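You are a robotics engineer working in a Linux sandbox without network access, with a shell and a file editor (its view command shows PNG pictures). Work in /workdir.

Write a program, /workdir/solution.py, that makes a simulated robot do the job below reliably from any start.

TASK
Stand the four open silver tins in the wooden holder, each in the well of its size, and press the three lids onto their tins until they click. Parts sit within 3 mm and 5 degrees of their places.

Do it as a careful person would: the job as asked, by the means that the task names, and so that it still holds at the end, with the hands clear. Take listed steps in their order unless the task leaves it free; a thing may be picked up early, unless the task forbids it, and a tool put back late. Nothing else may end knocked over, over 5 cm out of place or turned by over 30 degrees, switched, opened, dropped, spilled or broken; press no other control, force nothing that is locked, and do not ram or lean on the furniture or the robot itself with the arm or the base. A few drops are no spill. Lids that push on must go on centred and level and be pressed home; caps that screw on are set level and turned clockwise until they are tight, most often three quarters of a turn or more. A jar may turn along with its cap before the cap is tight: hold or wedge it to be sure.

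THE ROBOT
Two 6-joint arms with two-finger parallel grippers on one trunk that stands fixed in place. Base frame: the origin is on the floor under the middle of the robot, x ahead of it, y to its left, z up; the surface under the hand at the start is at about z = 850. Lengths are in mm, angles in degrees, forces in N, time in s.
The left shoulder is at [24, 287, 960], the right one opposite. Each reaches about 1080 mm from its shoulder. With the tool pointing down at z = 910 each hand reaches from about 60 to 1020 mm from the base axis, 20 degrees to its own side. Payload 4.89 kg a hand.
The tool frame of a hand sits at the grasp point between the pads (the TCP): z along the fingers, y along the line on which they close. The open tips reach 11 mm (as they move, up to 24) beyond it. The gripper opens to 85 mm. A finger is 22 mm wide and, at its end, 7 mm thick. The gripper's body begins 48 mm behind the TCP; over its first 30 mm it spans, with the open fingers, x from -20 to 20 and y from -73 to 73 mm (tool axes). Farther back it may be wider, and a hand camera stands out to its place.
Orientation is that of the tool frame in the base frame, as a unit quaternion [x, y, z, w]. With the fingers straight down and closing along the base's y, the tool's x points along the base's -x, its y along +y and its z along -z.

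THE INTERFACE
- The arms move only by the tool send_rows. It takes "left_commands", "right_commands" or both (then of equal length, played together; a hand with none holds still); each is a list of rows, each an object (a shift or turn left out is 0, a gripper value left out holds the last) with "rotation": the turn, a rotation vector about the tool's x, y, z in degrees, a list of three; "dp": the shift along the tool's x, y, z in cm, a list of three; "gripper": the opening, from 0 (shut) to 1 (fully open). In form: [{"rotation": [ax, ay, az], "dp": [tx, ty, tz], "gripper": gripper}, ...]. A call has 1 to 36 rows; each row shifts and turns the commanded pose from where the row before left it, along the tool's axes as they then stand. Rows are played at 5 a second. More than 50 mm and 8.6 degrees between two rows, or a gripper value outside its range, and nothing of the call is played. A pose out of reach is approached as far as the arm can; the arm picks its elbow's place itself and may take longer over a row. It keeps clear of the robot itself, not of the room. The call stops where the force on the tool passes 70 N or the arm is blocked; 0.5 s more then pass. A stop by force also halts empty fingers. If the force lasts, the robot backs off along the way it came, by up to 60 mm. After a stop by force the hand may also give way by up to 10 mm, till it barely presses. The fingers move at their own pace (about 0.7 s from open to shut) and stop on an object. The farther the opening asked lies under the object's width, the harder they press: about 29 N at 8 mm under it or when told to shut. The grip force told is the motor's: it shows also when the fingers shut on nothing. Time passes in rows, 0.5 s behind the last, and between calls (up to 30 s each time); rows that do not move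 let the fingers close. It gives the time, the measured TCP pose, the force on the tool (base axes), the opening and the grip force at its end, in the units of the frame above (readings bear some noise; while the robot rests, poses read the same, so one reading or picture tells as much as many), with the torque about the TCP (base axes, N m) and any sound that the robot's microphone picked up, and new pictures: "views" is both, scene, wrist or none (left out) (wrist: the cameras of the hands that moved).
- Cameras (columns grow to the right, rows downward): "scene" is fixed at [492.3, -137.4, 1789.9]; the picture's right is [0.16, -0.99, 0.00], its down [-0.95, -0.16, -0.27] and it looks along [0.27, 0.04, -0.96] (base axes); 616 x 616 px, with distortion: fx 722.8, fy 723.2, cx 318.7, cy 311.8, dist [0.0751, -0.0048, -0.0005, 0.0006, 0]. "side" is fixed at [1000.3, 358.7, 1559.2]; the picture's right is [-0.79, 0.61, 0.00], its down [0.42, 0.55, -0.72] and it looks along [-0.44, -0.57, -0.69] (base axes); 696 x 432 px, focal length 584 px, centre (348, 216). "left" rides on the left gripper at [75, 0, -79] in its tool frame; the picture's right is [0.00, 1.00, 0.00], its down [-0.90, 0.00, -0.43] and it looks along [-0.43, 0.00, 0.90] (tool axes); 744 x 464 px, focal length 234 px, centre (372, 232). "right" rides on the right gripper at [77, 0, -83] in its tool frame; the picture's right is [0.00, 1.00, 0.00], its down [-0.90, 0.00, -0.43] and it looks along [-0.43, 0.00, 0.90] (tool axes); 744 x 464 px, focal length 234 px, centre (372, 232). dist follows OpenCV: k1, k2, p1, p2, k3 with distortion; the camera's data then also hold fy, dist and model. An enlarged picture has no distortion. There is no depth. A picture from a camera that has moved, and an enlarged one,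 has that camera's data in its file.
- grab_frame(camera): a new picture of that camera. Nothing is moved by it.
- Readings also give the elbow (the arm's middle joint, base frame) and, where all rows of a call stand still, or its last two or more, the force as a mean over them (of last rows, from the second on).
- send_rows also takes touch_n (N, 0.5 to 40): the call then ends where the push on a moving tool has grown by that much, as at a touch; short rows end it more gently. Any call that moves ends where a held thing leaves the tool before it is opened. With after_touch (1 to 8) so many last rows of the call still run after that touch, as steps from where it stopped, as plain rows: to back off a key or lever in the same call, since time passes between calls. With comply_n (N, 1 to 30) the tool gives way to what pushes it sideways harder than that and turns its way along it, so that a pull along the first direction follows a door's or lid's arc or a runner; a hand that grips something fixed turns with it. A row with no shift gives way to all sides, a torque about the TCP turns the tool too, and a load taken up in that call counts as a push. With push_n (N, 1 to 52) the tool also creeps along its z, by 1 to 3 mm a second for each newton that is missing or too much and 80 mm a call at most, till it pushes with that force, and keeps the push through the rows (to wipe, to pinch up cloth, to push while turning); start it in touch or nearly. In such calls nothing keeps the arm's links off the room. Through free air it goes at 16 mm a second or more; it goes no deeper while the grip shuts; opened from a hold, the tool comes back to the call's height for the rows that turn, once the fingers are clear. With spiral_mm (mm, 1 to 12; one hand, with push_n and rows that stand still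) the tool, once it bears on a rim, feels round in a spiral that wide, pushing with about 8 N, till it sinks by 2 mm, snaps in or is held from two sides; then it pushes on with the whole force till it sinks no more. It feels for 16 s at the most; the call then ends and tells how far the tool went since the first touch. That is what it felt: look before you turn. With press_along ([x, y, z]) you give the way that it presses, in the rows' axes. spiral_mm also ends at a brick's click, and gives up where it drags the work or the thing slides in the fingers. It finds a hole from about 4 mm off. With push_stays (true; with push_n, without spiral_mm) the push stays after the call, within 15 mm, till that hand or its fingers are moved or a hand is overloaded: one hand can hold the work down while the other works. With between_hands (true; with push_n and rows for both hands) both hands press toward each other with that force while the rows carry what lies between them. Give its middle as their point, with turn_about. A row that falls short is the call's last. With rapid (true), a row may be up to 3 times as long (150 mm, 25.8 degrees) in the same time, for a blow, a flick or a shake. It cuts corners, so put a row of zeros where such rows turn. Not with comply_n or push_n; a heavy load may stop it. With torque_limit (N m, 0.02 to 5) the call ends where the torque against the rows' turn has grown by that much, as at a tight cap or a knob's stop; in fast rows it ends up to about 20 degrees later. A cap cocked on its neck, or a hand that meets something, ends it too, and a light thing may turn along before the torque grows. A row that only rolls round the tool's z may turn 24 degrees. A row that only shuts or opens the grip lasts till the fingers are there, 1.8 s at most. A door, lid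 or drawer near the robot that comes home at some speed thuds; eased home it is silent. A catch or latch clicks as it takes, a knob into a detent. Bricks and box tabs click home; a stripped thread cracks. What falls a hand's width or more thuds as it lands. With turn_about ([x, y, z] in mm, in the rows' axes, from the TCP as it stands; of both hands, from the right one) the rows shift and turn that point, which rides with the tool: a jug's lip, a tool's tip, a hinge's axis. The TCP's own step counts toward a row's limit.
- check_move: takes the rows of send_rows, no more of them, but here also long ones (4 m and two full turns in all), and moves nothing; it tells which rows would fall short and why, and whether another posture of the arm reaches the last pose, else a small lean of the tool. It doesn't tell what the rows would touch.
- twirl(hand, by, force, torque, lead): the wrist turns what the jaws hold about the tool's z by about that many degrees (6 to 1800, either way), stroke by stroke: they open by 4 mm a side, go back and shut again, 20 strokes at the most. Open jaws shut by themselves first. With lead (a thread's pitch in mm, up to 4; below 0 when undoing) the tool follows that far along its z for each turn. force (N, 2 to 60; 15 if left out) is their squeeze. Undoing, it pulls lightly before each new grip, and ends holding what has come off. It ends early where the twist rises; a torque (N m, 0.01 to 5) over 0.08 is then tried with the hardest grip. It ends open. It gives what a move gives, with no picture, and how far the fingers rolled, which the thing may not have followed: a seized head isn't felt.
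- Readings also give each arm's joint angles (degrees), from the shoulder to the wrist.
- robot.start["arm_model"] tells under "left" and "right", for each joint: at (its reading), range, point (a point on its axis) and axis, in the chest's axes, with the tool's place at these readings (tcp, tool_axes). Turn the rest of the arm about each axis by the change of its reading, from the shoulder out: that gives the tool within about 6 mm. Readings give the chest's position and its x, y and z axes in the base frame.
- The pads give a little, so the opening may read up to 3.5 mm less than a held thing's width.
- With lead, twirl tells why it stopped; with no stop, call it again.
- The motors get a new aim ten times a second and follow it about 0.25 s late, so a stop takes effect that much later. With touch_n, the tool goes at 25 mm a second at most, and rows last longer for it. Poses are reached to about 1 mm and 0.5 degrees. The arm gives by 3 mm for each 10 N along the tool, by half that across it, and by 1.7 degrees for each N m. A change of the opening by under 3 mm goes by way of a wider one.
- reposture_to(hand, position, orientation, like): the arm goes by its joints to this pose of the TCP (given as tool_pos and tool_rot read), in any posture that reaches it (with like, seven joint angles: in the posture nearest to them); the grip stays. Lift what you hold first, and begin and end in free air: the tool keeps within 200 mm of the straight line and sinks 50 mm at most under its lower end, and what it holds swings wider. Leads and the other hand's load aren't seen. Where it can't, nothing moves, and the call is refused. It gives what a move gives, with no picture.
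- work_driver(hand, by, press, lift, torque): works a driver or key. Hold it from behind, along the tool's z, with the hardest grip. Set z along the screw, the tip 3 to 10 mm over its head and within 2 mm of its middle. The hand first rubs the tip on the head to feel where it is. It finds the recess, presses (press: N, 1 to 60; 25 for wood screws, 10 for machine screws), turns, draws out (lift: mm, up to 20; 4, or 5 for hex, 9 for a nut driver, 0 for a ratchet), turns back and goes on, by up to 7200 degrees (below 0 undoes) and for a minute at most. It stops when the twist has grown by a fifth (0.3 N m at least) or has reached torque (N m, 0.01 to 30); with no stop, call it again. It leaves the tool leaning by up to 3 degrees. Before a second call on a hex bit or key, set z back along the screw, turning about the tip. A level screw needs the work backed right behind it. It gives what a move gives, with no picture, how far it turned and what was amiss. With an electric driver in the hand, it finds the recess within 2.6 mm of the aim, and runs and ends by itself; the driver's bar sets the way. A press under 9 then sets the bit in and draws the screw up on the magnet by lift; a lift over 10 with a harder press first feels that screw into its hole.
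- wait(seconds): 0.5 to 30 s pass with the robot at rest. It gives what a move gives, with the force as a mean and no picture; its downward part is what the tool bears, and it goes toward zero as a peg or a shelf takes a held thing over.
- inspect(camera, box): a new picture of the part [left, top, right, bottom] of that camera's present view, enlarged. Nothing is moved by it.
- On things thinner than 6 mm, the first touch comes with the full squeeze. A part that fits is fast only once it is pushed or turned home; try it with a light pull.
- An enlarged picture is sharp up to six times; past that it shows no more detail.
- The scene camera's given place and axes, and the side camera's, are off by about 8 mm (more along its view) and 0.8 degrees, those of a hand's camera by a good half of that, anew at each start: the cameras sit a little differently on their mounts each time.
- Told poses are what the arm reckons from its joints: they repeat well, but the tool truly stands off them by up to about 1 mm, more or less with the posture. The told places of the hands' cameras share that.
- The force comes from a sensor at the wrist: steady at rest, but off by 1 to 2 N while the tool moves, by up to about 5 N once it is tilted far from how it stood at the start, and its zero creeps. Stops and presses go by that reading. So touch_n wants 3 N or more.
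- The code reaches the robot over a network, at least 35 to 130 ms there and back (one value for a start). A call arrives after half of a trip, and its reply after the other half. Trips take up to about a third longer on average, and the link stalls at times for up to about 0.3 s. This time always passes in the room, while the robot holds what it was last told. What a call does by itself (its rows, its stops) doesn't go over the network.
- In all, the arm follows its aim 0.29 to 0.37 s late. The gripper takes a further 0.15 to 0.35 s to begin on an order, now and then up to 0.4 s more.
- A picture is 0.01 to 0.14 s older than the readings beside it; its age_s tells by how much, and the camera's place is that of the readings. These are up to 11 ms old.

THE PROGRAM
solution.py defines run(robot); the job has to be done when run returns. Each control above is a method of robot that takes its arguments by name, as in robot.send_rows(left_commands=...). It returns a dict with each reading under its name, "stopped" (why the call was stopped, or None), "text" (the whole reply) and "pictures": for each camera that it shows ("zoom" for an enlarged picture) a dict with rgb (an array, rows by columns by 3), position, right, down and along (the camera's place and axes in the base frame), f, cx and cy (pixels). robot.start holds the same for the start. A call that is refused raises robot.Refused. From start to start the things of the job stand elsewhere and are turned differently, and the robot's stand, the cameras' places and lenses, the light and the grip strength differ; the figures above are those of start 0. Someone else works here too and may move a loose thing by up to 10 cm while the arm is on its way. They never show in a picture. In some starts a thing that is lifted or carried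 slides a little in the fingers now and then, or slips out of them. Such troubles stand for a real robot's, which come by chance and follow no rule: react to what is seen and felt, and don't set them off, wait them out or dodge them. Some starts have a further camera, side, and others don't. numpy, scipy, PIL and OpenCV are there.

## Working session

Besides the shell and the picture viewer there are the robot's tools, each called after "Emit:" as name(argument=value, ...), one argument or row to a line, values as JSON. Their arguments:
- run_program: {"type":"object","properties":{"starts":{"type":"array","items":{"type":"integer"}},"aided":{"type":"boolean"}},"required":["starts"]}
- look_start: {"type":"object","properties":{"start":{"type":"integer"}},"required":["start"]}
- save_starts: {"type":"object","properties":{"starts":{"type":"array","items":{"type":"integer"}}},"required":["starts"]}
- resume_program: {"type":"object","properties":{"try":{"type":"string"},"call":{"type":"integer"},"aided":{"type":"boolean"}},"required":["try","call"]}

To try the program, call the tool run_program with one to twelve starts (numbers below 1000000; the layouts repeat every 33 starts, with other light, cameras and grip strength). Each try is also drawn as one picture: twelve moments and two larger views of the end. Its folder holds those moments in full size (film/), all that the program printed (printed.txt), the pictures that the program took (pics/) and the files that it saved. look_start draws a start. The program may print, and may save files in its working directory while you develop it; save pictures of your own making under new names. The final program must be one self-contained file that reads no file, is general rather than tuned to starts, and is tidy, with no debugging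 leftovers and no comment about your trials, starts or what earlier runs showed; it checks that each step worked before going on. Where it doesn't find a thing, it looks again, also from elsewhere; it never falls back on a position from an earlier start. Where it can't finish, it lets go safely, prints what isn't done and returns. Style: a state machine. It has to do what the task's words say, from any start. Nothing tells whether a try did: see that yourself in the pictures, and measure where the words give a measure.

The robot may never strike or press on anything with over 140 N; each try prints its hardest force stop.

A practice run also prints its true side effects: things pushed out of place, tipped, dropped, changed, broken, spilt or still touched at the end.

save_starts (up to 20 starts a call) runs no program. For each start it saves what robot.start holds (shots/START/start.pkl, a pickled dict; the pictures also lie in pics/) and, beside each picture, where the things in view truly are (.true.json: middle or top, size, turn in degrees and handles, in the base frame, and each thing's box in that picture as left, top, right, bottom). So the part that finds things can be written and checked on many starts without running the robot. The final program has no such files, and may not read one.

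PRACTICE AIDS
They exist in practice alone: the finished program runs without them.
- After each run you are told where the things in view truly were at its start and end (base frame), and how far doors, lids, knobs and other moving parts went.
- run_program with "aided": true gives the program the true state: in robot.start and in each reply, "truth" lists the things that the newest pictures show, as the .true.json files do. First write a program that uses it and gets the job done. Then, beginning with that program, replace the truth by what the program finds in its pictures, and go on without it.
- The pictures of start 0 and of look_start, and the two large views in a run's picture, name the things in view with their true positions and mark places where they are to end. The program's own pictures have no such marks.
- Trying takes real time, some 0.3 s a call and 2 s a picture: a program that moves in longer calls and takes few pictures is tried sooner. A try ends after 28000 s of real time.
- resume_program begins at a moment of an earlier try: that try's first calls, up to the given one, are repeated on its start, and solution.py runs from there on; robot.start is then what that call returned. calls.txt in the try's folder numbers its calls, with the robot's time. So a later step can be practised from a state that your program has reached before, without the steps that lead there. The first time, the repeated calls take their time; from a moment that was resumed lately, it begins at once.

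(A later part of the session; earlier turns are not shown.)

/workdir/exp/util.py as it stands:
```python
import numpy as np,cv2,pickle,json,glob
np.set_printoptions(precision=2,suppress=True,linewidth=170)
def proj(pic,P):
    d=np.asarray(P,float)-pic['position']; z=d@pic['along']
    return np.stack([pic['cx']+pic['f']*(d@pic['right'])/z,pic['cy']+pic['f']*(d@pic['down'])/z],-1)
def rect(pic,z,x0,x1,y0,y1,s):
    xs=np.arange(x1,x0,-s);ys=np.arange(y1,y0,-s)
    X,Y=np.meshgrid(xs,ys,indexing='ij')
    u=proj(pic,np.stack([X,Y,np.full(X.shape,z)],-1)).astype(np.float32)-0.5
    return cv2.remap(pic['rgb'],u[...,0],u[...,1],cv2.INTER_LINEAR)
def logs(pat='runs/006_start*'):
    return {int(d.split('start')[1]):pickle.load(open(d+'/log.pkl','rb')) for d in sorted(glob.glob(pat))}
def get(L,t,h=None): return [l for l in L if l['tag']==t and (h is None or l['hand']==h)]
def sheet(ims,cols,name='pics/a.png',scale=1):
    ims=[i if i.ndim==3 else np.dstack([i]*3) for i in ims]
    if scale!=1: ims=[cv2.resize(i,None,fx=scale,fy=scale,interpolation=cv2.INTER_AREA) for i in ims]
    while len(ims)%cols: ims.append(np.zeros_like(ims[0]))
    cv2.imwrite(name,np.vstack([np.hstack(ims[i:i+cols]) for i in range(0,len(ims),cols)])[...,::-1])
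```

```bash
cd /workdir && cat src/e_job.py; cat src/dev.py
```

```text
# ---------------------------------------------------------------------------------------------
# The job
# ---------------------------------------------------------------------------------------------

SURVEY_PLACES = [(790, -190), (790, 130), (560, 0)]
SEARCH_PLACES = SURVEY_PLACES + [(640, -330), (640, 330), (900, -280), (900, 0), (900, 280)]
MOST_TRIES = 10             # for each part


class State(Enum):
    CALIBRATE = auto()
    SURVEY = auto()
    CHOOSE = auto()
    LOCATE = auto()
    STUDY = auto()
    SEARCH = auto()
    PICK = auto()
    SET_DOWN = auto()
    SEAT = auto()
    CAP = auto()
    PRESS = auto()
    VERIFY = auto()
    INSPECT = auto()
    RECOVER = auto()
    FINISH = auto()
    DONE = auto()


class Job:
    """The state machine: each state is the method of its name, and returns the next state."""

    def __init__(self, robot):
        self.robot = robot
        self.arms = [Arm(robot, "right"), Arm(robot, "left")]
        self.arm = self.arms[0]             # the one at work; the other is parked
        self.scene = Scene()
        self.done, self.tries = set(), Counter()
        self.kind = self.part = self.plan = None
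        self.last_seen = FREE_TABLE
        self.studied, self.unsearched = [], []
        self.face_radius = 0.0              # of the held part, as it looked when it was taken

    def run(self):
        state, setbacks_in_a_row = State.CALIBRATE, 0
        while state is not State.DONE:
            try:
                state, setbacks_in_a_row = getattr(self, state.name.lower())(), 0
            except (Setback, self.robot.Refused) as setback:
                print(f"{state.name.lower()} ({self.kind or 'setting up'}): {setback}")
                setbacks_in_a_row += 1
                state = {4: State.FINISH, 5: State.DONE}.get(setbacks_in_a_row, State.RECOVER)
        undone = [str(kind) for kind in KINDS if kind not in self.done]
        print(f"Not in place: {', '.join(undone)}." if undone else "All four tins stand in their wells, and the lids are on.")

    # States ----------------------------------------------------------------------------------

    def calibrate(self):
        for arm in self.arms:
            for y in (250, 130, 370, 190):
                arm.move(Pose(np.array([440.0, arm.side * y, TABLE_Z + 120])), opening=FULL_OPENING)
                with suppress(Setback):
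                    arm.calibrate()
                    break
            arm.move(self.parking(arm))
        if any(arm.table_tint is None for arm in self.arms):
            print("A hand camera can't be calibrated.")
            return State.FINISH
        return State.SURVEY

    def survey(self):
        for count, place in enumerate(SEARCH_PLACES):
            if count < len(SURVEY_PLACES) or not self.scene.holder:
                self.scan(np.array([*place, BOARD_Z]), 240)
        if not self.scene.holder:
            print("The holder can't be found.")
            return State.FINISH
        return State.CHOOSE

    def choose(self):
        """All tins come before the lids; a part that gave trouble waits till the others had their turn."""
        waiting = [kind for kind in KINDS if kind not in self.done and self.tries[kind] < MOST_TRIES
                   and (not kind.is_lid or TINS[kind.size] in self.done)]
        if not waiting:
            return State.INSPECT
        kind = min(waiting, key=lambda kind: (kind.is_lid, self.tries[kind] // 3))
        if kind != self.kind:
            self.last_seen = np.mean([sighting.place for sighting in self.scene.sightings] or [FREE_TABLE], axis=0)
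        self.kind, self.studied = kind, []
        self.unsearched = [self.last_seen[:2], *SEARCH_PLACES]
        self.tries[kind] += 1
        return State.LOCATE

    def locate(self):
        """Take a fresh, near look at the part, wherever it was seen last."""
        for _ in range(3):
            expected = self.scene.parts().get(self.kind)
            if not expected:
                break
            self.last_seen = expected.centre
            self.scan(expected.centre, 140)
            self.part = self.scene.parts().get(self.kind)
            if self.part and flat_distance(self.part.centre, expected.centre) < 40:
                return State.VERIFY if self.is_home(self.part) else State.PICK
        return State.STUDY

    def study(self):
        """Look from several sides at the nearest silver thing that isn't a level part."""
        places = [place for place in self.scene.odd_places()
                  if all(flat_distance(place, old) > 20 for old in self.studied)]
        if not places:
            return State.SEARCH
        place = min(places, key=lambda place: flat_distance(place, self.last_seen))
        self.studied.append(place)
        self.use(self.nearest_arm(place))
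        views = []
        for pose in filter(None, (vantage(self.arm, place, 85, swing) for swing in (-65, 0, 65))):
            self.travel(pose, opening=FULL_OPENING)
            views.append(self.arm.look(place, 75))
        missing = [kind for kind in KINDS if kind not in self.done and kind not in self.scene.parts()]
        self.part = study_part(views, missing, place)
        if not self.part:
            return State.STUDY
        self.scene.note(self.part)
        return State.PICK if self.part.kind == self.kind else State.STUDY

    def search(self):
        if not self.unsearched:
            self.tries[self.kind] += MOST_TRIES // 2
            raise Setback("it can't be found")
        self.scan(np.array([*self.unsearched.pop(0), BOARD_Z]), 220)
        return State.LOCATE

    def pick(self):
        part, kind = self.part, self.kind
        self.last_seen = part.centre
        self.plan = plan = plan_move(self.arms, part, self.goal(), self.scene.obstacles(without=part.centre))
        if not plan:
            raise Setback("no hand can get at it")
        arm, grasp = self.use(plan.arm), plan.grasp
        self.travel(grasp.raised(HOVER), opening=plan.opening)
        if part.tilt < 12:
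            centre = self.pinpoint(part, arm.look(part.top, kind.radius + 35)).centre
            grasp, part = grasp.shifted(centre - part.centre), replace(part, centre=centre)
        arm.move(grasp.raised(2 * part.half_height + 8), step=15)
        arm.feel(grasp, step=3)
        if arm.position[2] > grasp.position[2] + 2.0:
            raise Setback("the fingers met something on the way down")
        arm.grip(0)
        if abs(arm.width + 0.8 - 2 * kind.radius) > 2.0:
            raise Setback(f"the fingers hold something {arm.width:.0f} mm wide")
        self.scene.forget(part.centre)
        arm.hold(part)
        arm.held.centre[1] = 0.0
        if not plan.direct:
            return State.SET_DOWN
        self.measure_grip()
        return State.CAP if kind.is_lid else State.SEAT

    def set_down(self):
        """Put the held part on the free table, turned as planned, to take it anew from there."""
        arm, release = self.arm, self.plan.release
        load = arm.held.moved(release.rotation, release.position)
        release = release.bringing(arm.held.centre, self.scene.obstacles().free_spot() + UP * load.half_height)
        self.travel(release.raised(HOVER))
        arm.move(release.raised(10), step=15)
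        arm.feel(release.raised(-6), step=1.5)
        self.let_go()
        self.scan(self.last_seen, 140)
        return State.CHOOSE

    def seat(self):
        arm, kind = self.arm, self.kind
        self.travel(self.plan.release.raised(HOVER))
        self.check_grip()
        view = arm.look(self.scene.holder.centre, 140)
        view.hide(arm.load.outline(2.0))
        holder = fit_holder([view], self.scene.holder, (6.0, 2.5))
        if not holder:
            raise Setback("the holder isn't where it was")
        self.scene.holder = holder
        if self.insert(self.goal(), 8) > 3.0:
            raise Setback("it doesn't go into its well")
        self.let_go()
        return State.VERIFY

    def cap(self):
        arm, tin = self.arm, TINS[self.kind.size]
        self.travel(self.plan.release.raised(HOVER))
        self.check_grip()
        view = arm.look(self.goal(), tin.radius + 35)
        view.hide(arm.load.outline(1.0))
        below = self.pinpoint(Part(tin, self.goal(tin)), view)
        if self.insert(below.centre + self.goal() - self.goal(tin), 14) > 4.5 and not arm.clicked:
            raise Setback("it doesn't go onto its tin")
        self.let_go()
        return State.VERIFY

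    def press(self):
        """Press the middle of a lid that is on its tin with the shut fingertips."""
        arm = self.arm
        pose = vantage(arm, self.part.top, tip_depth(0) + HOVER)
        pose = pose.bringing(np.array([PAD_HALF if pose.lean else 0.0, 0.0, tip_depth(0)]), self.part.top)
        self.travel(pose.raised(HOVER), opening=0)
        arm.move(pose.raised(8), step=15)
        arm.feel(pose.raised(-24), step=1, force=30)
        arm.move(pose.raised(HOVER), step=15)
        if not arm.clicked:
            print(f"The {self.kind} is pressed down, but no click was heard.")
        self.done.add(self.kind)
        return State.CHOOSE

    def verify(self):
        """See that the part stands level at its goal."""
        goal = Part(self.kind, self.goal())
        self.travel(vantage(self.arm, goal.top, 70), opening=FULL_OPENING)
        self.part = self.pinpoint(goal, self.arm.look(goal.top, self.kind.radius + 35))
        self.scene.note(self.part)
        if not self.is_home(self.part):
            raise Setback("it isn't at its place")
        if self.kind.is_lid:
            return State.PRESS
        self.done.add(self.kind)
        return State.CHOOSE

    def inspect(self):
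        """A last look at the holder; whatever is no longer in its place is taken up again."""
        self.scan(self.scene.holder.centre, 130)
        parts = self.scene.parts()
        uppermost = [kind for kind in self.done if kind.is_lid or LIDS.get(kind.size) not in self.done]
        astray = {kind for kind in uppermost if kind not in parts or not self.is_home(parts[kind])}
        self.done -= astray
        return State.CHOOSE if astray else State.FINISH

    def recover(self):
        """Get clear after a setback; put down what is held, or else look where the part has got to."""
        arm = self.arm
        if not self.scene.holder:
            return State.FINISH
        if arm.held:
            arm.move(arm.pose.raised(20), step=10)
            self.plan.release = replace(arm.pose, yaw=0.0)
            return State.SET_DOWN
        self.rise(opening=max(arm.width + 8, 20))
        self.scan(np.array([*arm.pose.place(UP * 20)[:2], BOARD_Z]), 200)
        return State.CHOOSE

    def finish(self):
        if self.arm.held:
            self.arm.feel(self.arm.pose.raised(TABLE_Z - self.arm.load.centre[2]), step=3)
            self.let_go()
        self.rise()
        self.arm.move(self.parking(self.arm))
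        return State.DONE

    # Helpers ---------------------------------------------------------------------------------

    def goal(self, kind=None):
        """Where a part's middle is to end."""
        kind = kind or self.kind
        top = WELL_FLOOR_Z + TINS[kind.size].height + (LID_RISE if kind.is_lid else 0.0)
        return np.array([*self.scene.holder.well(kind.size)[:2], top - kind.height / 2])

    def is_home(self, part):
        miss = part.centre - self.goal(part.kind)
        return part.tilt < 5 and np.linalg.norm(miss[:2]) < 4.5 and abs(miss[2]) < 3

    @staticmethod
    def parking(arm):
        return Pose(np.array([420.0, arm.side * 430.0, TABLE_Z + 250]))

    def nearest_arm(self, place):
        return min(self.arms, key=lambda arm: flat_distance(arm.base, place) - (60 if arm is self.arm else 0))

    def use(self, arm):
        if arm is not self.arm:
            self.travel(self.parking(self.arm))
            self.arm = arm
        return arm

    def travel(self, target, opening=None):
        """Go to a pose, high enough over everything on the way."""
        arm, start, obstacles = self.arm, self.arm.pose, self.scene.obstacles()
        if not target:
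            raise Setback("the place is out of reach")
        width = max(arm.width, opening or 0)
        body = hand_points(width, tip_depth(min(arm.width, FULL_OPENING if opening is None else opening)))
        body = np.vstack([body, arm.held.outline()]) if arm.held else body
        way = [start.toward(target, share) for share in np.linspace(0, 1, 40)]
        level = max(pose.position[2] + obstacles.lift(pose.place(body)) for pose in way)
        if level > start.position[2] + 1:
            arm.move(start.raised(level - start.position[2]), step=20)
        if level > target.position[2] + 3:
            arm.move(target.raised(level - target.position[2]), opening=opening)
        arm.move(target, opening=opening)

    def rise(self, opening=None):
        if self.arm.position[2] < TRAVEL_Z + 40:
            if opening:
                self.arm.grip(opening)
            self.arm.move(self.arm.pose.raised(HOVER), step=15)

    def let_go(self):
        part = self.arm.load
        self.last_seen = part.centre
        self.scene.note(part)
        self.arm.grip(self.arm.width + 9)
        self.arm.move(self.arm.pose.raised(HOVER), step=15)

    def scan(self, place, distance):
        """Look at a place from two sides, and bring the scene up to date there."""
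        arm, views = self.use(self.nearest_arm(place)), []
        poses = [vantage(arm, place, distance, sideways=sideways) for sideways in (-42, 42)]
        for pose in poses:
            self.travel(pose, opening=FULL_OPENING)
            views.append(arm.look(place, 0.9 * (distance + 100)))
        self.scene.update(views)

    @staticmethod
    def pinpoint(part, view):
        """The exact place of a level part that is expected within a few mm."""
        disc = fit_disc([view], part.top, part.kind.face_radius, (5.0, 2.0, 1.0))
        if not disc or disc.share < 0.5 or abs(disc.radius - part.kind.face_radius) > 1.0:
            raise Setback(f"the {part.kind} isn't where it was expected")
        return replace(part, centre=part.centre + disc.centre - part.top)

    def measure_grip(self):
        """See where the part is in the fingers, while it still stands."""
        load = self.arm.load
        disc = fit_disc([self.arm.look(load.top, load.kind.radius + 25)], load.top, load.kind.face_radius, (2.5, 1.0))
        self.face_radius = load.kind.face_radius
        if disc and disc.share > 0.6:
            self.face_radius = disc.radius
            self.arm.hold(replace(load, centre=load.centre + disc.centre - load.top))

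    def check_grip(self):
        """See whether the part has slid in the fingers, and follow it if so."""
        arm, load = self.arm, self.arm.load
        views = [arm.look(load.top, load.kind.radius + 25)]
        disc = fit_disc(views, load.top, self.face_radius, (2.5, 1.0), axis=load.axis)
        if disc and disc.share > 0.6 and np.linalg.norm(disc.centre - load.top) < 0.8:
            return
        disc = fit_disc(views, load.top, self.face_radius, (6.0, 3.0, 1.5, 1.0), "xyzt", load.axis, arm.rotation[:, 1])
        if not disc or disc.share < 0.6 or angle_between(disc.axis, UP) > 5:
            raise Setback("it has turned in the fingers")
        arm.hold(replace(load, centre=disc.centre - load.axis * load.kind.height / 2))

    def insert(self, centre, force):
        """Lower the held part till its middle is at this centre; returns by how much it stays above."""
        arm = self.arm
        home, arm.clicked = self.plan.release.bringing(arm.held.centre, centre), False
        arm.move(home.raised(16), step=15)
        arm.move(home.raised(12), step=2)
        arm.feel(home.raised(-4), step=1)
        if arm.position[2] > home.position[2] + 4.5:
            arm.work_in(force)
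        if arm.position[2] > home.position[2] + 0.5 and not arm.clicked:
            arm.feel(arm.pose.raised(-12), step=1, force=force)
        return arm.position[2] - home.position[2]


def run(robot):
    Job(robot).run()


# ---- development logger
import pickle as _pk, traceback as _tb
np.set_printoptions(precision=1, suppress=True, linewidth=200)
_LOG=[]; _J=[None]; _TR={}
def _wrap_state(name):
    f=getattr(Job,name)
    def g(self):
        _J[0]=self; self._state=name
        print(f'== {name} {self.kind} t={getattr(self.robot,"_t",0)} n={getattr(self.robot,"_n",0)}')
        return f(self)
    setattr(Job,name,g)
for _s in State:
    if _s is not State.DONE: _wrap_state(_s.name.lower())
_look=Arm.look
def _look2(self,target,extent):
    v=_look(self,target,extent); pic=self._pic
    _LOG.append(dict(state=_J[0]._state,kind=str(_J[0].kind),hand=self.name,jpg=cv2.imencode('.png',pic['rgb'])[1],f=pic['f'],cx=pic['cx'],cy=pic['cy'],origin=v.origin,axes=v.axes,tint=self.table_tint,position=self.position,rotation=self.rotation,width=self.width,target=target,extent=extent,truth=dict(_TR),held=self.held and (self.held.centre,self.held.axis)))
    print('   look',len(_LOG)-1,self.name,self.position)
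    return v
Arm.look=_look2
_picture=Arm.picture
def _picture2(self,*a):
    self._pic=_picture(self,*a); return self._pic
Arm.picture=_picture2
_cal=Arm.calibrate
def _cal2(self):
    try: _cal(self); print('   cal',self.name,self.camera_at-CAMERA_AT,np.degrees(Rotation.from_matrix(CAMERA_AXES.T@self.camera_axes).as_rotvec()).round(2).tolist(),round(self.table_tint,2))
    except Setback as e: print('   cal failed',e); raise
    finally:
        pic=self._pic; _LOG.append(dict(state='cal',kind='',hand=self.name,jpg=cv2.imencode('.png',pic['rgb'])[1],f=pic['f'],cx=pic['cx'],cy=pic['cy']))
Arm.calibrate=_cal2
_fd=fit_disc
def fit_disc(views,centre,radius,spans,*a,**k):
    d=_fd(views,centre,radius,spans,*a,**k)
    if len(views)==1: print('   disc',d and (d.centre-centre,'r %.2f/%.2f sh %.2f tilt %.1f'%(d.radius,radius,d.share,angle_between(d.axis,UP)),d.centre))
    return d
_fh=fit_holder
def fit_holder(views,holder,spans):
    h=_fh(views,holder,spans); print('   holder',h and (h.centre,round(h.yaw,2))); return h
_pm=plan_move
def plan_move(arms,part,goal,obs):
    p=_pm(arms,part,goal,obs); print('   plan',part.centre,'tilt %.0f brg %.0f'%(part.tilt,bearing(part.axis)),p and (p.arm.name,p.grasp.position,round(float(p.grasp.yaw)),round(float(p.grasp.lean)),p.release.position,round(float(p.release.yaw)),round(float(p.release.lean)),p.direct,round(float(p.cost),1))); return p
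_up=Scene.update
def _up2(self,views):
    _up(self,views); print('   scene',[(str(k),p.centre.round().astype(int).tolist(),round(p.tilt),round(float(p.misfit),1)) for k,p in self.parts().items()],'odd',len(self.odd_places()),'bowls',[b[:2].tolist() for b in self.bowls])
Scene.update=_up2
_sp=study_part
def study_part(views,kinds,place):
    p=_sp(views,kinds,place); print('   study',place,p and (str(p.kind),p.centre,round(p.tilt),round(bearing(p.axis)),round(float(p.misfit),2))); return p
class _Robot:
    def __init__(s,r): s._r=r; s._n=0; s._t=0; s.start=r.start; s.Refused=r.Refused; s._note(r.start)
    def _note(s,res):
        for t in res.get('truth') or []: _TR[t['name']]=t
        s._t=res.get('clock',s._t)
    def inspect(s,**k):
        s._n+=1; res=s._r.inspect(**k); s._note(res); return res
    def send_rows(s,**k):
        s._n+=1; res=s._r.send_rows(**k); s._note(res); h='left' if 'left_commands' in k else 'right'
        rows=k[h+'_commands']; ex={a:b for a,b in k.items() if not a.endswith('commands') and a!='press_along'}
        if ex or res['stopped'] or res.get('heard') or 'dp' not in rows[0]:
            print('   call',s._n,h,ex,res[h+'_tool_pos'],'F',res[h+'_ft_force'],'w',res[h+'_width'],res.get('heard') or '',(res['stopped'] or '')[:60],[v for a,v in res.items() if 'went' in a])
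        return res
_run=run
def run(robot):
    import io,contextlib,sys
    buf=io.StringIO(); r=_Robot(robot)
    try:
        with contextlib.redirect_stdout(buf): _run(r)
    except Exception: buf.write(_tb.format_exc())
    finally:
        _pk.dump(_LOG,open('log.pkl','wb')); open('dev.txt','w').write(buf.getvalue())
        print('\n'.join(l[:160] for l in buf.getvalue().split('\n') if l and not l.startswith(('==','   ')))[-700:],'t',r._t)
```

```bash
cd /workdir; cat exp/dl.py exp/t6.py exp/lib.py exp/ed.py; ls runs; ls runs/008_start9; ls runs/008_start9/pics | head
```

```text
import sys; sys.path.insert(0,'/workdir/exp')
from lib import *
import pickle,glob
from util import sheet
np.set_printoptions(precision=2,suppress=True,linewidth=200)
def load(run): return pickle.load(open(glob.glob(f'/workdir/runs/{run}/log.pkl')[0],'rb'))
def pic(l): return dict(rgb=cv2.imdecode(l['jpg'],1),f=l['f'],cx=l['cx'],cy=l['cy'])
def view(l):
    v=View(pic(l),l['origin'],l['axes'],l['tint'])
    for b in finger_blocks(l['width'],tip_depth(l['width'])+.5): v.hide(l['position']+(b*[1.1,1,1])@l['rotation'].T)
    return v
def draw(im,v,P,col=(255,0,0),r=1):
    for u in v.pixels(np.atleast_2d(P)): cv2.circle(im,(int(round(u[0])),int(round(u[1]))),r,col,-1)
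    return im
if __name__=='__main__':
    L=load(sys.argv[1]); idx=[int(a) for a in sys.argv[2:]]
    ims=[cv2.putText(pic(L[i])['rgb'],f"{i} {L[i]['state']} {L[i]['kind']}",(5,25),0,.8,(255,255,0),2) for i in idx]
    n=len(ims); sheet(ims,1 if n==1 else 2 if n<=4 else 3 if n<=9 else 4,scale=1 if n<=2 else .8 if n<=4 else .6 if n<=9 else .5)
import sys; sys.path.insert(0,'exp')
from dl import *
import time
def groups(L):
    G=[]
    for i,l in enumerate(L):
        if l['state']=='study':
            if G and G[-1][-1]==i-1 and np.allclose(L[i-1]['target'],l['target']): G[-1].append(i)
            else: G.append([i])
    return G
if __name__=='__main__':
  for r in sys.argv[1:]:
    L=load(r)
    for g in groups(L):
        V=[view(L[i]) for i in g]; place=L[g[0]]['target']; T=L[g[-1]]['truth']
        t=min([t for t in T.values() if 'size' in t],key=lambda t:flat_distance(t['centre'],place)); t=t if flat_distance(t['centre'],place)<20 else None
        t0=time.time()
        P=[fit_tipped(V,k,place) for k in (TINS['tiny'],TINS['small'],LIDS['tiny'])]
        tint=np.nanmedian(V[0].sample(V[0].tint,place+circle(UP,12)*4))
        print(r,g,t and (t['name'],t['tilt']),'tint %.2f'%tint,'%.1fs'%(time.time()-t0),[(round(p.tilt),round(bearing(p.axis)),round(float(p.misfit),2)) for p in P],t and P[0].centre-t['centre'])
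import glob
exec(compile(''.join(open(f).read() for f in sorted(glob.glob('/workdir/src/[a-z]_*.py'))),'sol','exec'))
def sub(name,old,new,count=1):
    p='/workdir/src/'+name; s=open(p).read()
    assert s.count(old)>=1,(name,old)
    assert count!=1 or s.count(old)==1,('many',name,old)
    open(p,'w').write(s.replace(old,new))
def between(name,start,end,new):
    p='/workdir/src/'+name; s=open(p).read()
    i=s.index(start); j=s.index(end,i+1) if end else len(s)
    open(p,'w').write(s[:i]+new+s[j:])
003_start9
004_start9
005_start29
006_start0
006_start14
006_start15
006_start17
006_start22
006_start9
007_start29
008_start0
008_start17
008_start9
calls.txt
dev.txt
film
film.png
log.pkl
pics
printed.txt
solution.py
000_left.json
000_left.png
000_right.json
000_right.png
000_scene.json
000_scene.png
000_side.json
000_side.png
002_zoom.json
002_zoom.png
```

```bash
cd /workdir && cut -c1-260 runs/008_start9/dev.txt | grep -v '^   look' | head -150
```

```text
== calibrate None t=0.0 n=0
   cal right [ 4.6  4.4 -5.4] [0.82, 0.27, 0.52] -0.37
   cal left [-0.6 -0.2  2.4] [-0.15, 0.03, 0.01] -0.28
== survey None t=9.3 n=6
   holder (array([874. ,  44.5, 872. ]), np.float64(-90.53))
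   scene [('large tin', [898, -247, 874], 0, 0.2), ('medium tin', [839, -158, 872], 0, 1.4), ('large lid', [725, 102, 855], 0, 0.6), ('small lid', [757, 6, 855], 0, 0.4), ('tiny lid', [714, -62, 855], 0, 1.1)] odd 7 bowls [[798.0, -386.0]]
   holder (array([875.2,  43.2, 872. ]), np.float64(-90.21))
   scene [('large tin', [898, -247, 874], 0, 0.2), ('medium tin', [841, -156, 872], 0, 4.1), ('large lid', [726, 104, 855], 0, 2.3), ('small lid', [758, 8, 855], 0, 1.5), ('tiny lid', [716, -61, 855], 0, 1.1)] odd 11 bowls [[798.0, -386.0]]
   scene [('large tin', [898, -247, 874], 0, 0.2), ('medium tin', [841, -156, 872], 0, 4.1), ('large lid', [725, 104, 855], 0, 1.8), ('small lid', [758, 8, 855], 0, 1.5), ('tiny lid', [715, -60, 855], 0, 1.2)] odd 15 bowls [[798.0, -386.0]]
== choose None t=28.8 n=19
== locate large tin t=28.8 n=19
   scene [('large tin', [900, -246, 874], 0, 0.0), ('medium tin', [841, -157, 872], 0, 0.0), ('small tin', [929, -138, 872], 0, 0.2), ('large lid', [725, 104, 855], 0, 1.8), ('small lid', [758, 8, 855], 0, 1.5), ('tiny lid', [715, -60, 855], 0, 1.2)] odd 18 bo
== pick large tin t=38.3 n=24
   plan [ 899.7 -246.4  874. ] tilt 0 brg 0 ('right', array([ 901.9, -246.4,  895.4]), 0, 16, array([913.2,   7.8, 896.9]), 20, 16, True, 8.6)
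   disc (array([0.6, 0.1, 0. ]), 'r 26.09/26.60 sh 0.94 tilt 0.0', array([ 900.3, -246.4,  886. ]))
   call 28 right {'touch_n': 4.0} [902.4, -246.2, 894.9] F [0.1, 0.0, 0.7] w 63.1   []
   call 29 right {} [902.4, -246.3, 894.9] F [-0.2, 0.1, 0.8] w 53.2   []
   disc (array([0.9, 0.1, 0. ]), 'r 26.10/26.60 sh 0.90 tilt 0.0', array([ 901.2, -246.2,  886. ]))
== seat large tin t=48.2 n=30
   disc (array([-0. , -0.4,  0. ]), 'r 26.71/26.10 sh 0.94 tilt 0.7', array([912.8,   7.2, 933.4]))
   holder (array([873.3,  45.4, 872. ]), np.float64(-0.77))
   call 37 right {'touch_n': 4.0} [910.3, 9.0, 904.0] F [1.1, 0.1, 1.5] w 53.2  stopped in row 9 (right hand): the force on the tool changed []
   call 38 right {'push_n': 8, 'spiral_mm': 4} [911.2, 9.2, 895.4] F [0.5, -0.2, 1.6] w 53.2  stopped in row 3 (right hand): it sank and bears again, or i [[0.9, 0.3, -8.0]]
   call 39 right {} [911.2, 9.1, 895.4] F [0.3, 0.1, 0.4] w 62.4   []
== verify large tin t=65.1 n=40
   disc (array([ 0.5, -0.2,  0. ]), 'r 26.38/26.60 sh 0.99 tilt 0.0', array([909.3,   8.8, 887.5]))
== choose large tin t=66.5 n=42
== locate medium tin t=66.5 n=42
   holder None
   scene [('large tin', [909, 9, 876], 0, 0.0), ('medium tin', [840, -158, 872], 0, 0.0), ('small tin', [928, -138, 872], 0, 0.3), ('large lid', [725, 104, 855], 0, 1.8), ('small lid', [758, 8, 855], 0, 1.5), ('tiny lid', [715, -60, 855], 0, 1.2)] odd 18 bowls
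== pick medium tin t=70.5 n=46
   plan [ 840.3 -157.8  871.5] tilt 0 brg 0 ('right', array([ 840.3, -157.8,  895.1]), 10, 0, array([834. ,  -3. , 896.6]), 20, 0, True, 0.0)
   disc (array([1. , 0.4, 0. ]), 'r 19.64/20.00 sh 0.97 tilt 0.0', array([ 841.3, -157.5,  881. ]))
   call 50 right {'touch_n': 4.0} [841.1, -157.0, 895.1] F [0.1, -0.1, 0.4] w 50.4   []
   call 51 right {} [841.1, -156.9, 895.3] F [0.0, -0.1, 0.4] w 40.0   []
   disc (array([0.3, 0.1, 0. ]), 'r 19.51/20.00 sh 0.86 tilt 0.0', array([ 841.5, -156.7,  881. ]))
== seat medium tin t=79.7 n=52
   disc (array([-0.1, -0.3,  0. ]), 'r 19.77/19.51 sh 0.78 tilt 0.7', array([833.9,  -3.5, 926.6]))
   holder None
seat (medium tin): the holder isn't where it was
== recover medium tin t=83.5 n=56
== set_down medium tin t=85.5 n=57
   call 61 right {'touch_n': 4.0} [559.1, -0.3, 883.3] F [0.1, -0.3, 0.5] w 40.0  stopped in row 10 (right hand): the force on the tool change []
   call 62 right {} [559.1, -0.3, 883.3] F [-0.1, -0.4, -0.1] w 49.1   []
   scene [('large tin', [909, 9, 876], 0, 0.0), ('medium tin', [559, -1, 860], 0, 0.1), ('small tin', [928, -138, 872], 0, 0.3), ('large lid', [725, 104, 855], 0, 1.8), ('small lid', [758, 8, 855], 0, 1.5), ('tiny lid', [715, -60, 855], 0, 1.2)] odd 18 bowls [
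== choose medium tin t=101.2 n=67
== locate medium tin t=101.2 n=67
   scene [('large tin', [909, 9, 876], 0, 0.0), ('medium tin', [559, -1, 860], 0, 0.0), ('small tin', [928, -138, 872], 0, 0.3), ('large lid', [725, 104, 855], 0, 1.8), ('small lid', [758, 8, 855], 0, 1.5), ('tiny lid', [715, -60, 855], 0, 1.2)] odd 18 bowls [
== pick medium tin t=105.1 n=71
   plan [558.6  -1.2 859.5] tilt 0 brg 0 ('right', array([558.6,  -1.2, 883.1]), 30, 0, array([834. ,  -3. , 896.6]), 20, 0, True, 0.0)
   disc (array([0.6, 0.2, 0. ]), 'r 19.65/20.00 sh 1.00 tilt 0.0', array([559.2,  -1. , 869. ]))
   call 75 right {'touch_n': 4.0} [559.1, -1.6, 883.3] F [0.1, -0.4, 0.4] w 50.0   []
   call 76 right {} [559.1, -1.6, 883.4] F [0.1, -0.4, 0.4] w 39.6   []
   disc (array([0.3, 0.1, 0. ]), 'r 19.73/20.00 sh 0.94 tilt 0.0', array([559.7,  -1.4, 869. ]))
== seat medium tin t=114.6 n=77
   disc (array([0.1, 0. , 0. ]), 'r 19.77/19.73 sh 0.76 tilt 0.1', array([835.4,  -1.7, 927.1]))
   holder None
seat (medium tin): the holder isn't where it was
== recover medium tin t=119.2 n=81
== set_down medium tin t=121.1 n=82
   call 86 right {'touch_n': 4.0} [559.3, -0.0, 883.3] F [0.0, -0.2, 1.1] w 39.6  stopped in row 10 (right hand): the force on the tool change []
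   call 87 right {} [559.2, -0.0, 883.3] F [-0.1, -0.6, 0.3] w 48.9   []
   scene [('large tin', [909, 9, 876], 0, 0.0), ('medium tin', [559, -1, 860], 0, 0.2), ('small tin', [928, -138, 872], 0, 0.3), ('large lid', [725, 104, 855], 0, 1.8), ('small lid', [758, 8, 855], 0, 1.5), ('tiny lid', [715, -60, 855], 0, 1.2)] odd 18 bowls [
== choose medium tin t=136.7 n=92
== locate medium tin t=136.7 n=92
   scene [('large tin', [909, 9, 876], 0, 0.0), ('medium tin', [559, -1, 860], 0, 0.1), ('small tin', [928, -138, 872], 0, 0.3), ('large lid', [725, 104, 855], 0, 1.8), ('small lid', [758, 8, 855], 0, 1.5), ('tiny lid', [715, -60, 855], 0, 1.2)] odd 18 bowls [
== pick medium tin t=140.6 n=96
   plan [559.5  -1.3 859.5] tilt 0 brg 0 ('right', array([559.5,  -1.3, 883.1]), 30, 0, array([834. ,  -3. , 896.6]), 20, 0, True, 0.0)
   disc (array([0.4, 0.6, 0. ]), 'r 19.69/20.00 sh 1.00 tilt 0.0', array([559.9,  -0.7, 869. ]))
   call 100 right {'touch_n': 4.0} [560.3, -0.7, 883.7] F [0.0, -0.6, 0.3] w 50.8   []
   call 101 right {} [560.4, -0.7, 883.8] F [0.2, -0.6, 0.3] w 40.5   []
   disc (array([0.4, 0.1, 0. ]), 'r 19.72/20.00 sh 0.92 tilt 0.0', array([560.4,  -0.8, 869. ]))
== seat medium tin t=150.2 n=102
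   disc (array([0.1, 0. , 0. ]), 'r 19.79/19.72 sh 0.75 tilt 0.4', array([834.3,  -2.9, 927.4]))
   holder None
seat (medium tin): the holder isn't where it was
== recover medium tin t=154.7 n=106
== set_down medium tin t=156.6 n=107
   call 111 right {'touch_n': 4.0} [560.2, 0.1, 883.9] F [0.3, -0.7, 0.5] w 40.5  stopped in row 11 (right hand): the force on the tool change []
   call 112 right {} [560.2, -0.0, 883.9] F [0.2, -0.7, 0.0] w 49.1   []
   scene [('large tin', [909, 9, 876], 0, 0.0), ('medium tin', [560, -1, 860], 0, 0.0), ('small tin', [928, -138, 872], 0, 0.3), ('large lid', [725, 104, 855], 0, 1.8), ('small lid', [758, 8, 855], 0, 1.5), ('tiny lid', [715, -60, 855], 0, 1.2)] odd 19 bowls [
== choose medium tin t=172.4 n=117
== locate small tin t=172.4 n=117
   holder None
   scene [('large tin', [905, 1, 884], 0, 11.2), ('medium tin', [560, -1, 860], 0, 0.0), ('small tin', [928, -138, 872], 0, 0.3), ('large lid', [725, 104, 855], 0, 1.8), ('small lid', [758, 8, 855], 0, 1.5), ('tiny lid', [715, -60, 855], 0, 1.2)] odd 22 bowls 
== pick small tin t=177.5 n=121
   plan [ 928.3 -138.   872.5] tilt 0 brg 0 ('right', array([ 926.5, -138.3,  889.9]), 10, 6, array([536.6, 114.8, 877.9]), 40, 6, False, 26.2)
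   disc None
pick (small tin): the small tin isn't where it was expected
== recover small tin t=180.1 n=123
   call 124 right {} [925.9, -137.8, 934.7] F [0.2, -0.3, 0.4] w 51.9   []
   holder (array([873.1,  44.9, 872. ]), np.float64(-90.57))
   scene [('large tin', [908, 8, 876], 0, 0.0), ('medium tin', [560, -1, 860], 0, 0.0), ('small tin', [972, -164, 872], 0, 0.5), ('large lid', [725, 104, 855], 0, 1.8), ('small lid', [758, 8, 855], 0, 1.5), ('tiny lid', [715, -60, 855], 0, 1.2)] odd 23 bowls [
== choose small tin t=187.2 n=129
== locate small tin t=187.2 n=129
   scene [('large tin', [908, 8, 876], 0, 0.0), ('medium tin', [560, -1, 860], 0, 0.0), ('small tin', [972, -163, 872], 0, 0.4), ('large lid', [725, 104, 855], 0, 1.8), ('small lid', [758, 8, 855], 0, 1.5), ('tiny lid', [715, -60, 855], 0, 1.2)] odd 23 bowls [
== pick small tin t=191.4 n=133
   plan [ 972.2 -163.5  872.5] tilt 0 brg 0 ('right', array([ 972.9, -162.9,  898.2]), 40, 16, array([837.6,   9.6, 899.7]), 20, 16, True, 12.2)
   disc (array([ 1.2, -0.2,  0. ]), 'r 15.96/16.40 sh 0.93 tilt 0.0', array([ 973.4, -163.7,  883. ]))
   call 137 right {'touch_n': 4.0} [974.6, -162.9, 898.0] F [0.5, -0.2, 0.8] w 43.3   []
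   call 138 right {} [974.6, -162.9, 898.1] F [0.2, 0.0, 0.6] w 32.8   []
   disc (array([1.1, 1.1, 0. ]), 'r 15.09/16.40 sh 0.86 tilt 0.0', array([ 974.6, -162.7,  883. ]))
== seat small tin t=201.2 n=139
   disc (array([-1. , -0.7,  0. ]), 'r 16.43/15.09 sh 0.74 tilt 0.4', array([836.1,   9.3, 929.6]))
   disc (array([-0.3,  1.2, -1.1]), 'r 15.09/15.09 sh 0.76 tilt 2.5', array([836.8,  11.2, 928.5]))
   holder (array([874.5,  44.1, 872. ]), np.float64(-0.16))
   call 147 right {'touch_n': 4.0} [838.7, 7.4, 907.1] F [0.4, 0.4, 1.2] w 32.8  stopped in row 10 (right hand): the force on the tool change []
   call 148 right {'push_n': 8, 'spiral_mm': 4} [839.7, 6.4, 899.3] F [-0.2, 0.0, 1.2] w 32.8  stopped in row 3 (right hand): it sank and bears again, or i [[0.5, -0.9, -7.6]]
   call 149 right {} [839.7, 6.4, 899.4] F [-0.1, 0.2, 0.4] w 42.0   []
== verify small tin t=219.6 n=150
   disc (array([-0.4, -2.2,  0. ]), 'r 16.25/16.40 sh 0.97 tilt 0.0', array([838. ,   6. , 884.5]))
== choose small tin t=221.9 n=152
== locate tiny tin t=221.9 n=152
== study tiny tin t=221.9 n=152
   study [1009.5 -288.   864.3] None
== study tiny tin t=228.1 n=156
   study [1023.5 -313.4  865.6] None
== study tiny tin t=234.7 n=160
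   study [ 722.9 -261.1  868.8] ('tiny tin', array([ 725.6, -259.6,  861.2]), 91, 0, 0.05)
== pick tiny tin t=247.6 n=167
   plan [ 725.6 -259.6  861.2] tilt 91 brg -0 ('right', array([ 726.4, -259.6,  881.8]), 0, -2, array([538.3, 116.3, 884. ]), 40, -1, False, 85.8)
   call 170 right {'touch_n': 4.0} [726.6, -259.9, 881.2] F [0.4, -0.3, 0.2] w 43.3   []
   call 171 right {} [726.5, -259.9, 881.2] F [-0.4, 0.2, -0.1] w 26.5   []
== set_down tiny tin t=258.0 n=171
   call 176 right {'touch_n': 4.0} [538.2, 116.3, 881.5] F [0.4, 0.0, 1.0] w 26.5  stopped in row 11 (right hand): the force on the tool change []
   call 177 right {} [538.2, 116.3, 881.5] F [-0.1, 0.0, 0.4] w 35.1   []
   scene [('large tin', [908, 8, 876], 0, 0.0), ('medium tin', [560, -1, 860], 0, 0.0), ('small tin', [838, 6, 874], 0, 0.0), ('large lid', [725, 104, 855], 0, 1.8), ('small lid', [758, 8, 855], 0, 1.5), ('tiny lid', [715, -60, 855], 0, 1.2)] odd 23 bowls [[10
== choose tiny tin t=282.4 n=184
== locate tiny tin t=282.4 n=184
== study tiny tin t=282.4 n=184
   study [541.4 108.9 868.2] ('tiny tin', array([542.4, 109.8, 861.5]), 94, -136, 0.1)
== pick tiny tin t=292.3 n=190
   plan [542.4 109.8 861.5] tilt 94 brg -136 ('right', array([541.9, 109.3, 882.2]), 44, 2, array([538.6, 116.5, 884. ]), 40, -2, False, 85.2)
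   call 195 right {'touch_n': 4.0} [541.7, 109.0, 882.3] F [0.8, -0.1, 0.1] w 43.3   []
   call 196 right {} [541.8, 109.0, 882.4] F [0.1, 0.1, 0.0] w 26.0   []
== set_down tiny tin t=308.6 n=196
   call 201 right {'touch_n': 4.0} [538.2, 116.4, 882.7] F [0.3, -0.5, 1.5] w 26.0  stopped in row 12 (right hand): the force on the tool change []
   call 202 right {} [538.2, 116.4, 882.7] F [0.4, -0.9, 0.5] w 35.1   []
   scene [('large tin', [908, 8, 876], 0, 0.0), ('medium tin', [560, -1, 860], 0, 0.0), ('small tin', [838, 6, 874], 0, 0.0), ('large lid', [725, 104, 855], 0, 1.8), ('small lid', [758, 8, 855], 0, 1.5), ('tiny lid', [715, -60, 855], 0, 1.2)] odd 23 bowls [[10
== choose tiny tin t=331.3 n=209
== locate tiny tin t=331.3 n=209
== study tiny tin t=331.3 n=209
   study [537.2 115.4 866.2] ('tiny tin', array([538.2, 116.6, 861.7]), 95, -137, 0.13)
== pick tiny tin t=341.2 n=215
   plan [538.2 116.6 861.7] tilt 95 brg -137 ('right', array([537.4, 115.8, 882.3]), 43, 3, array([538.6, 116.5, 884. ]), 40, -2, False, 85.3)
   call 220 right {'touch_n': 4.0} [537.7, 116.0, 882.7] F [-0.3, -0.5, 0.6] w 43.3   []
   call 221 right {} [537.6, 116.0, 882.8] F [-0.2, -0.3, 0.3] w 26.0   []
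== set_down tiny tin t=356.8 n=221
   call 226 right {'touch_n': 4.0} [539.2, 116.5, 882.4] F [-0.1, -0.8, 1.3] w 26.0  stopped in row 11 (right hand): the force on the tool change []
   call 227 right {} [539.2, 116.5, 882.4] F [-0.1, -0.8, 0.4] w 35.1   []
```

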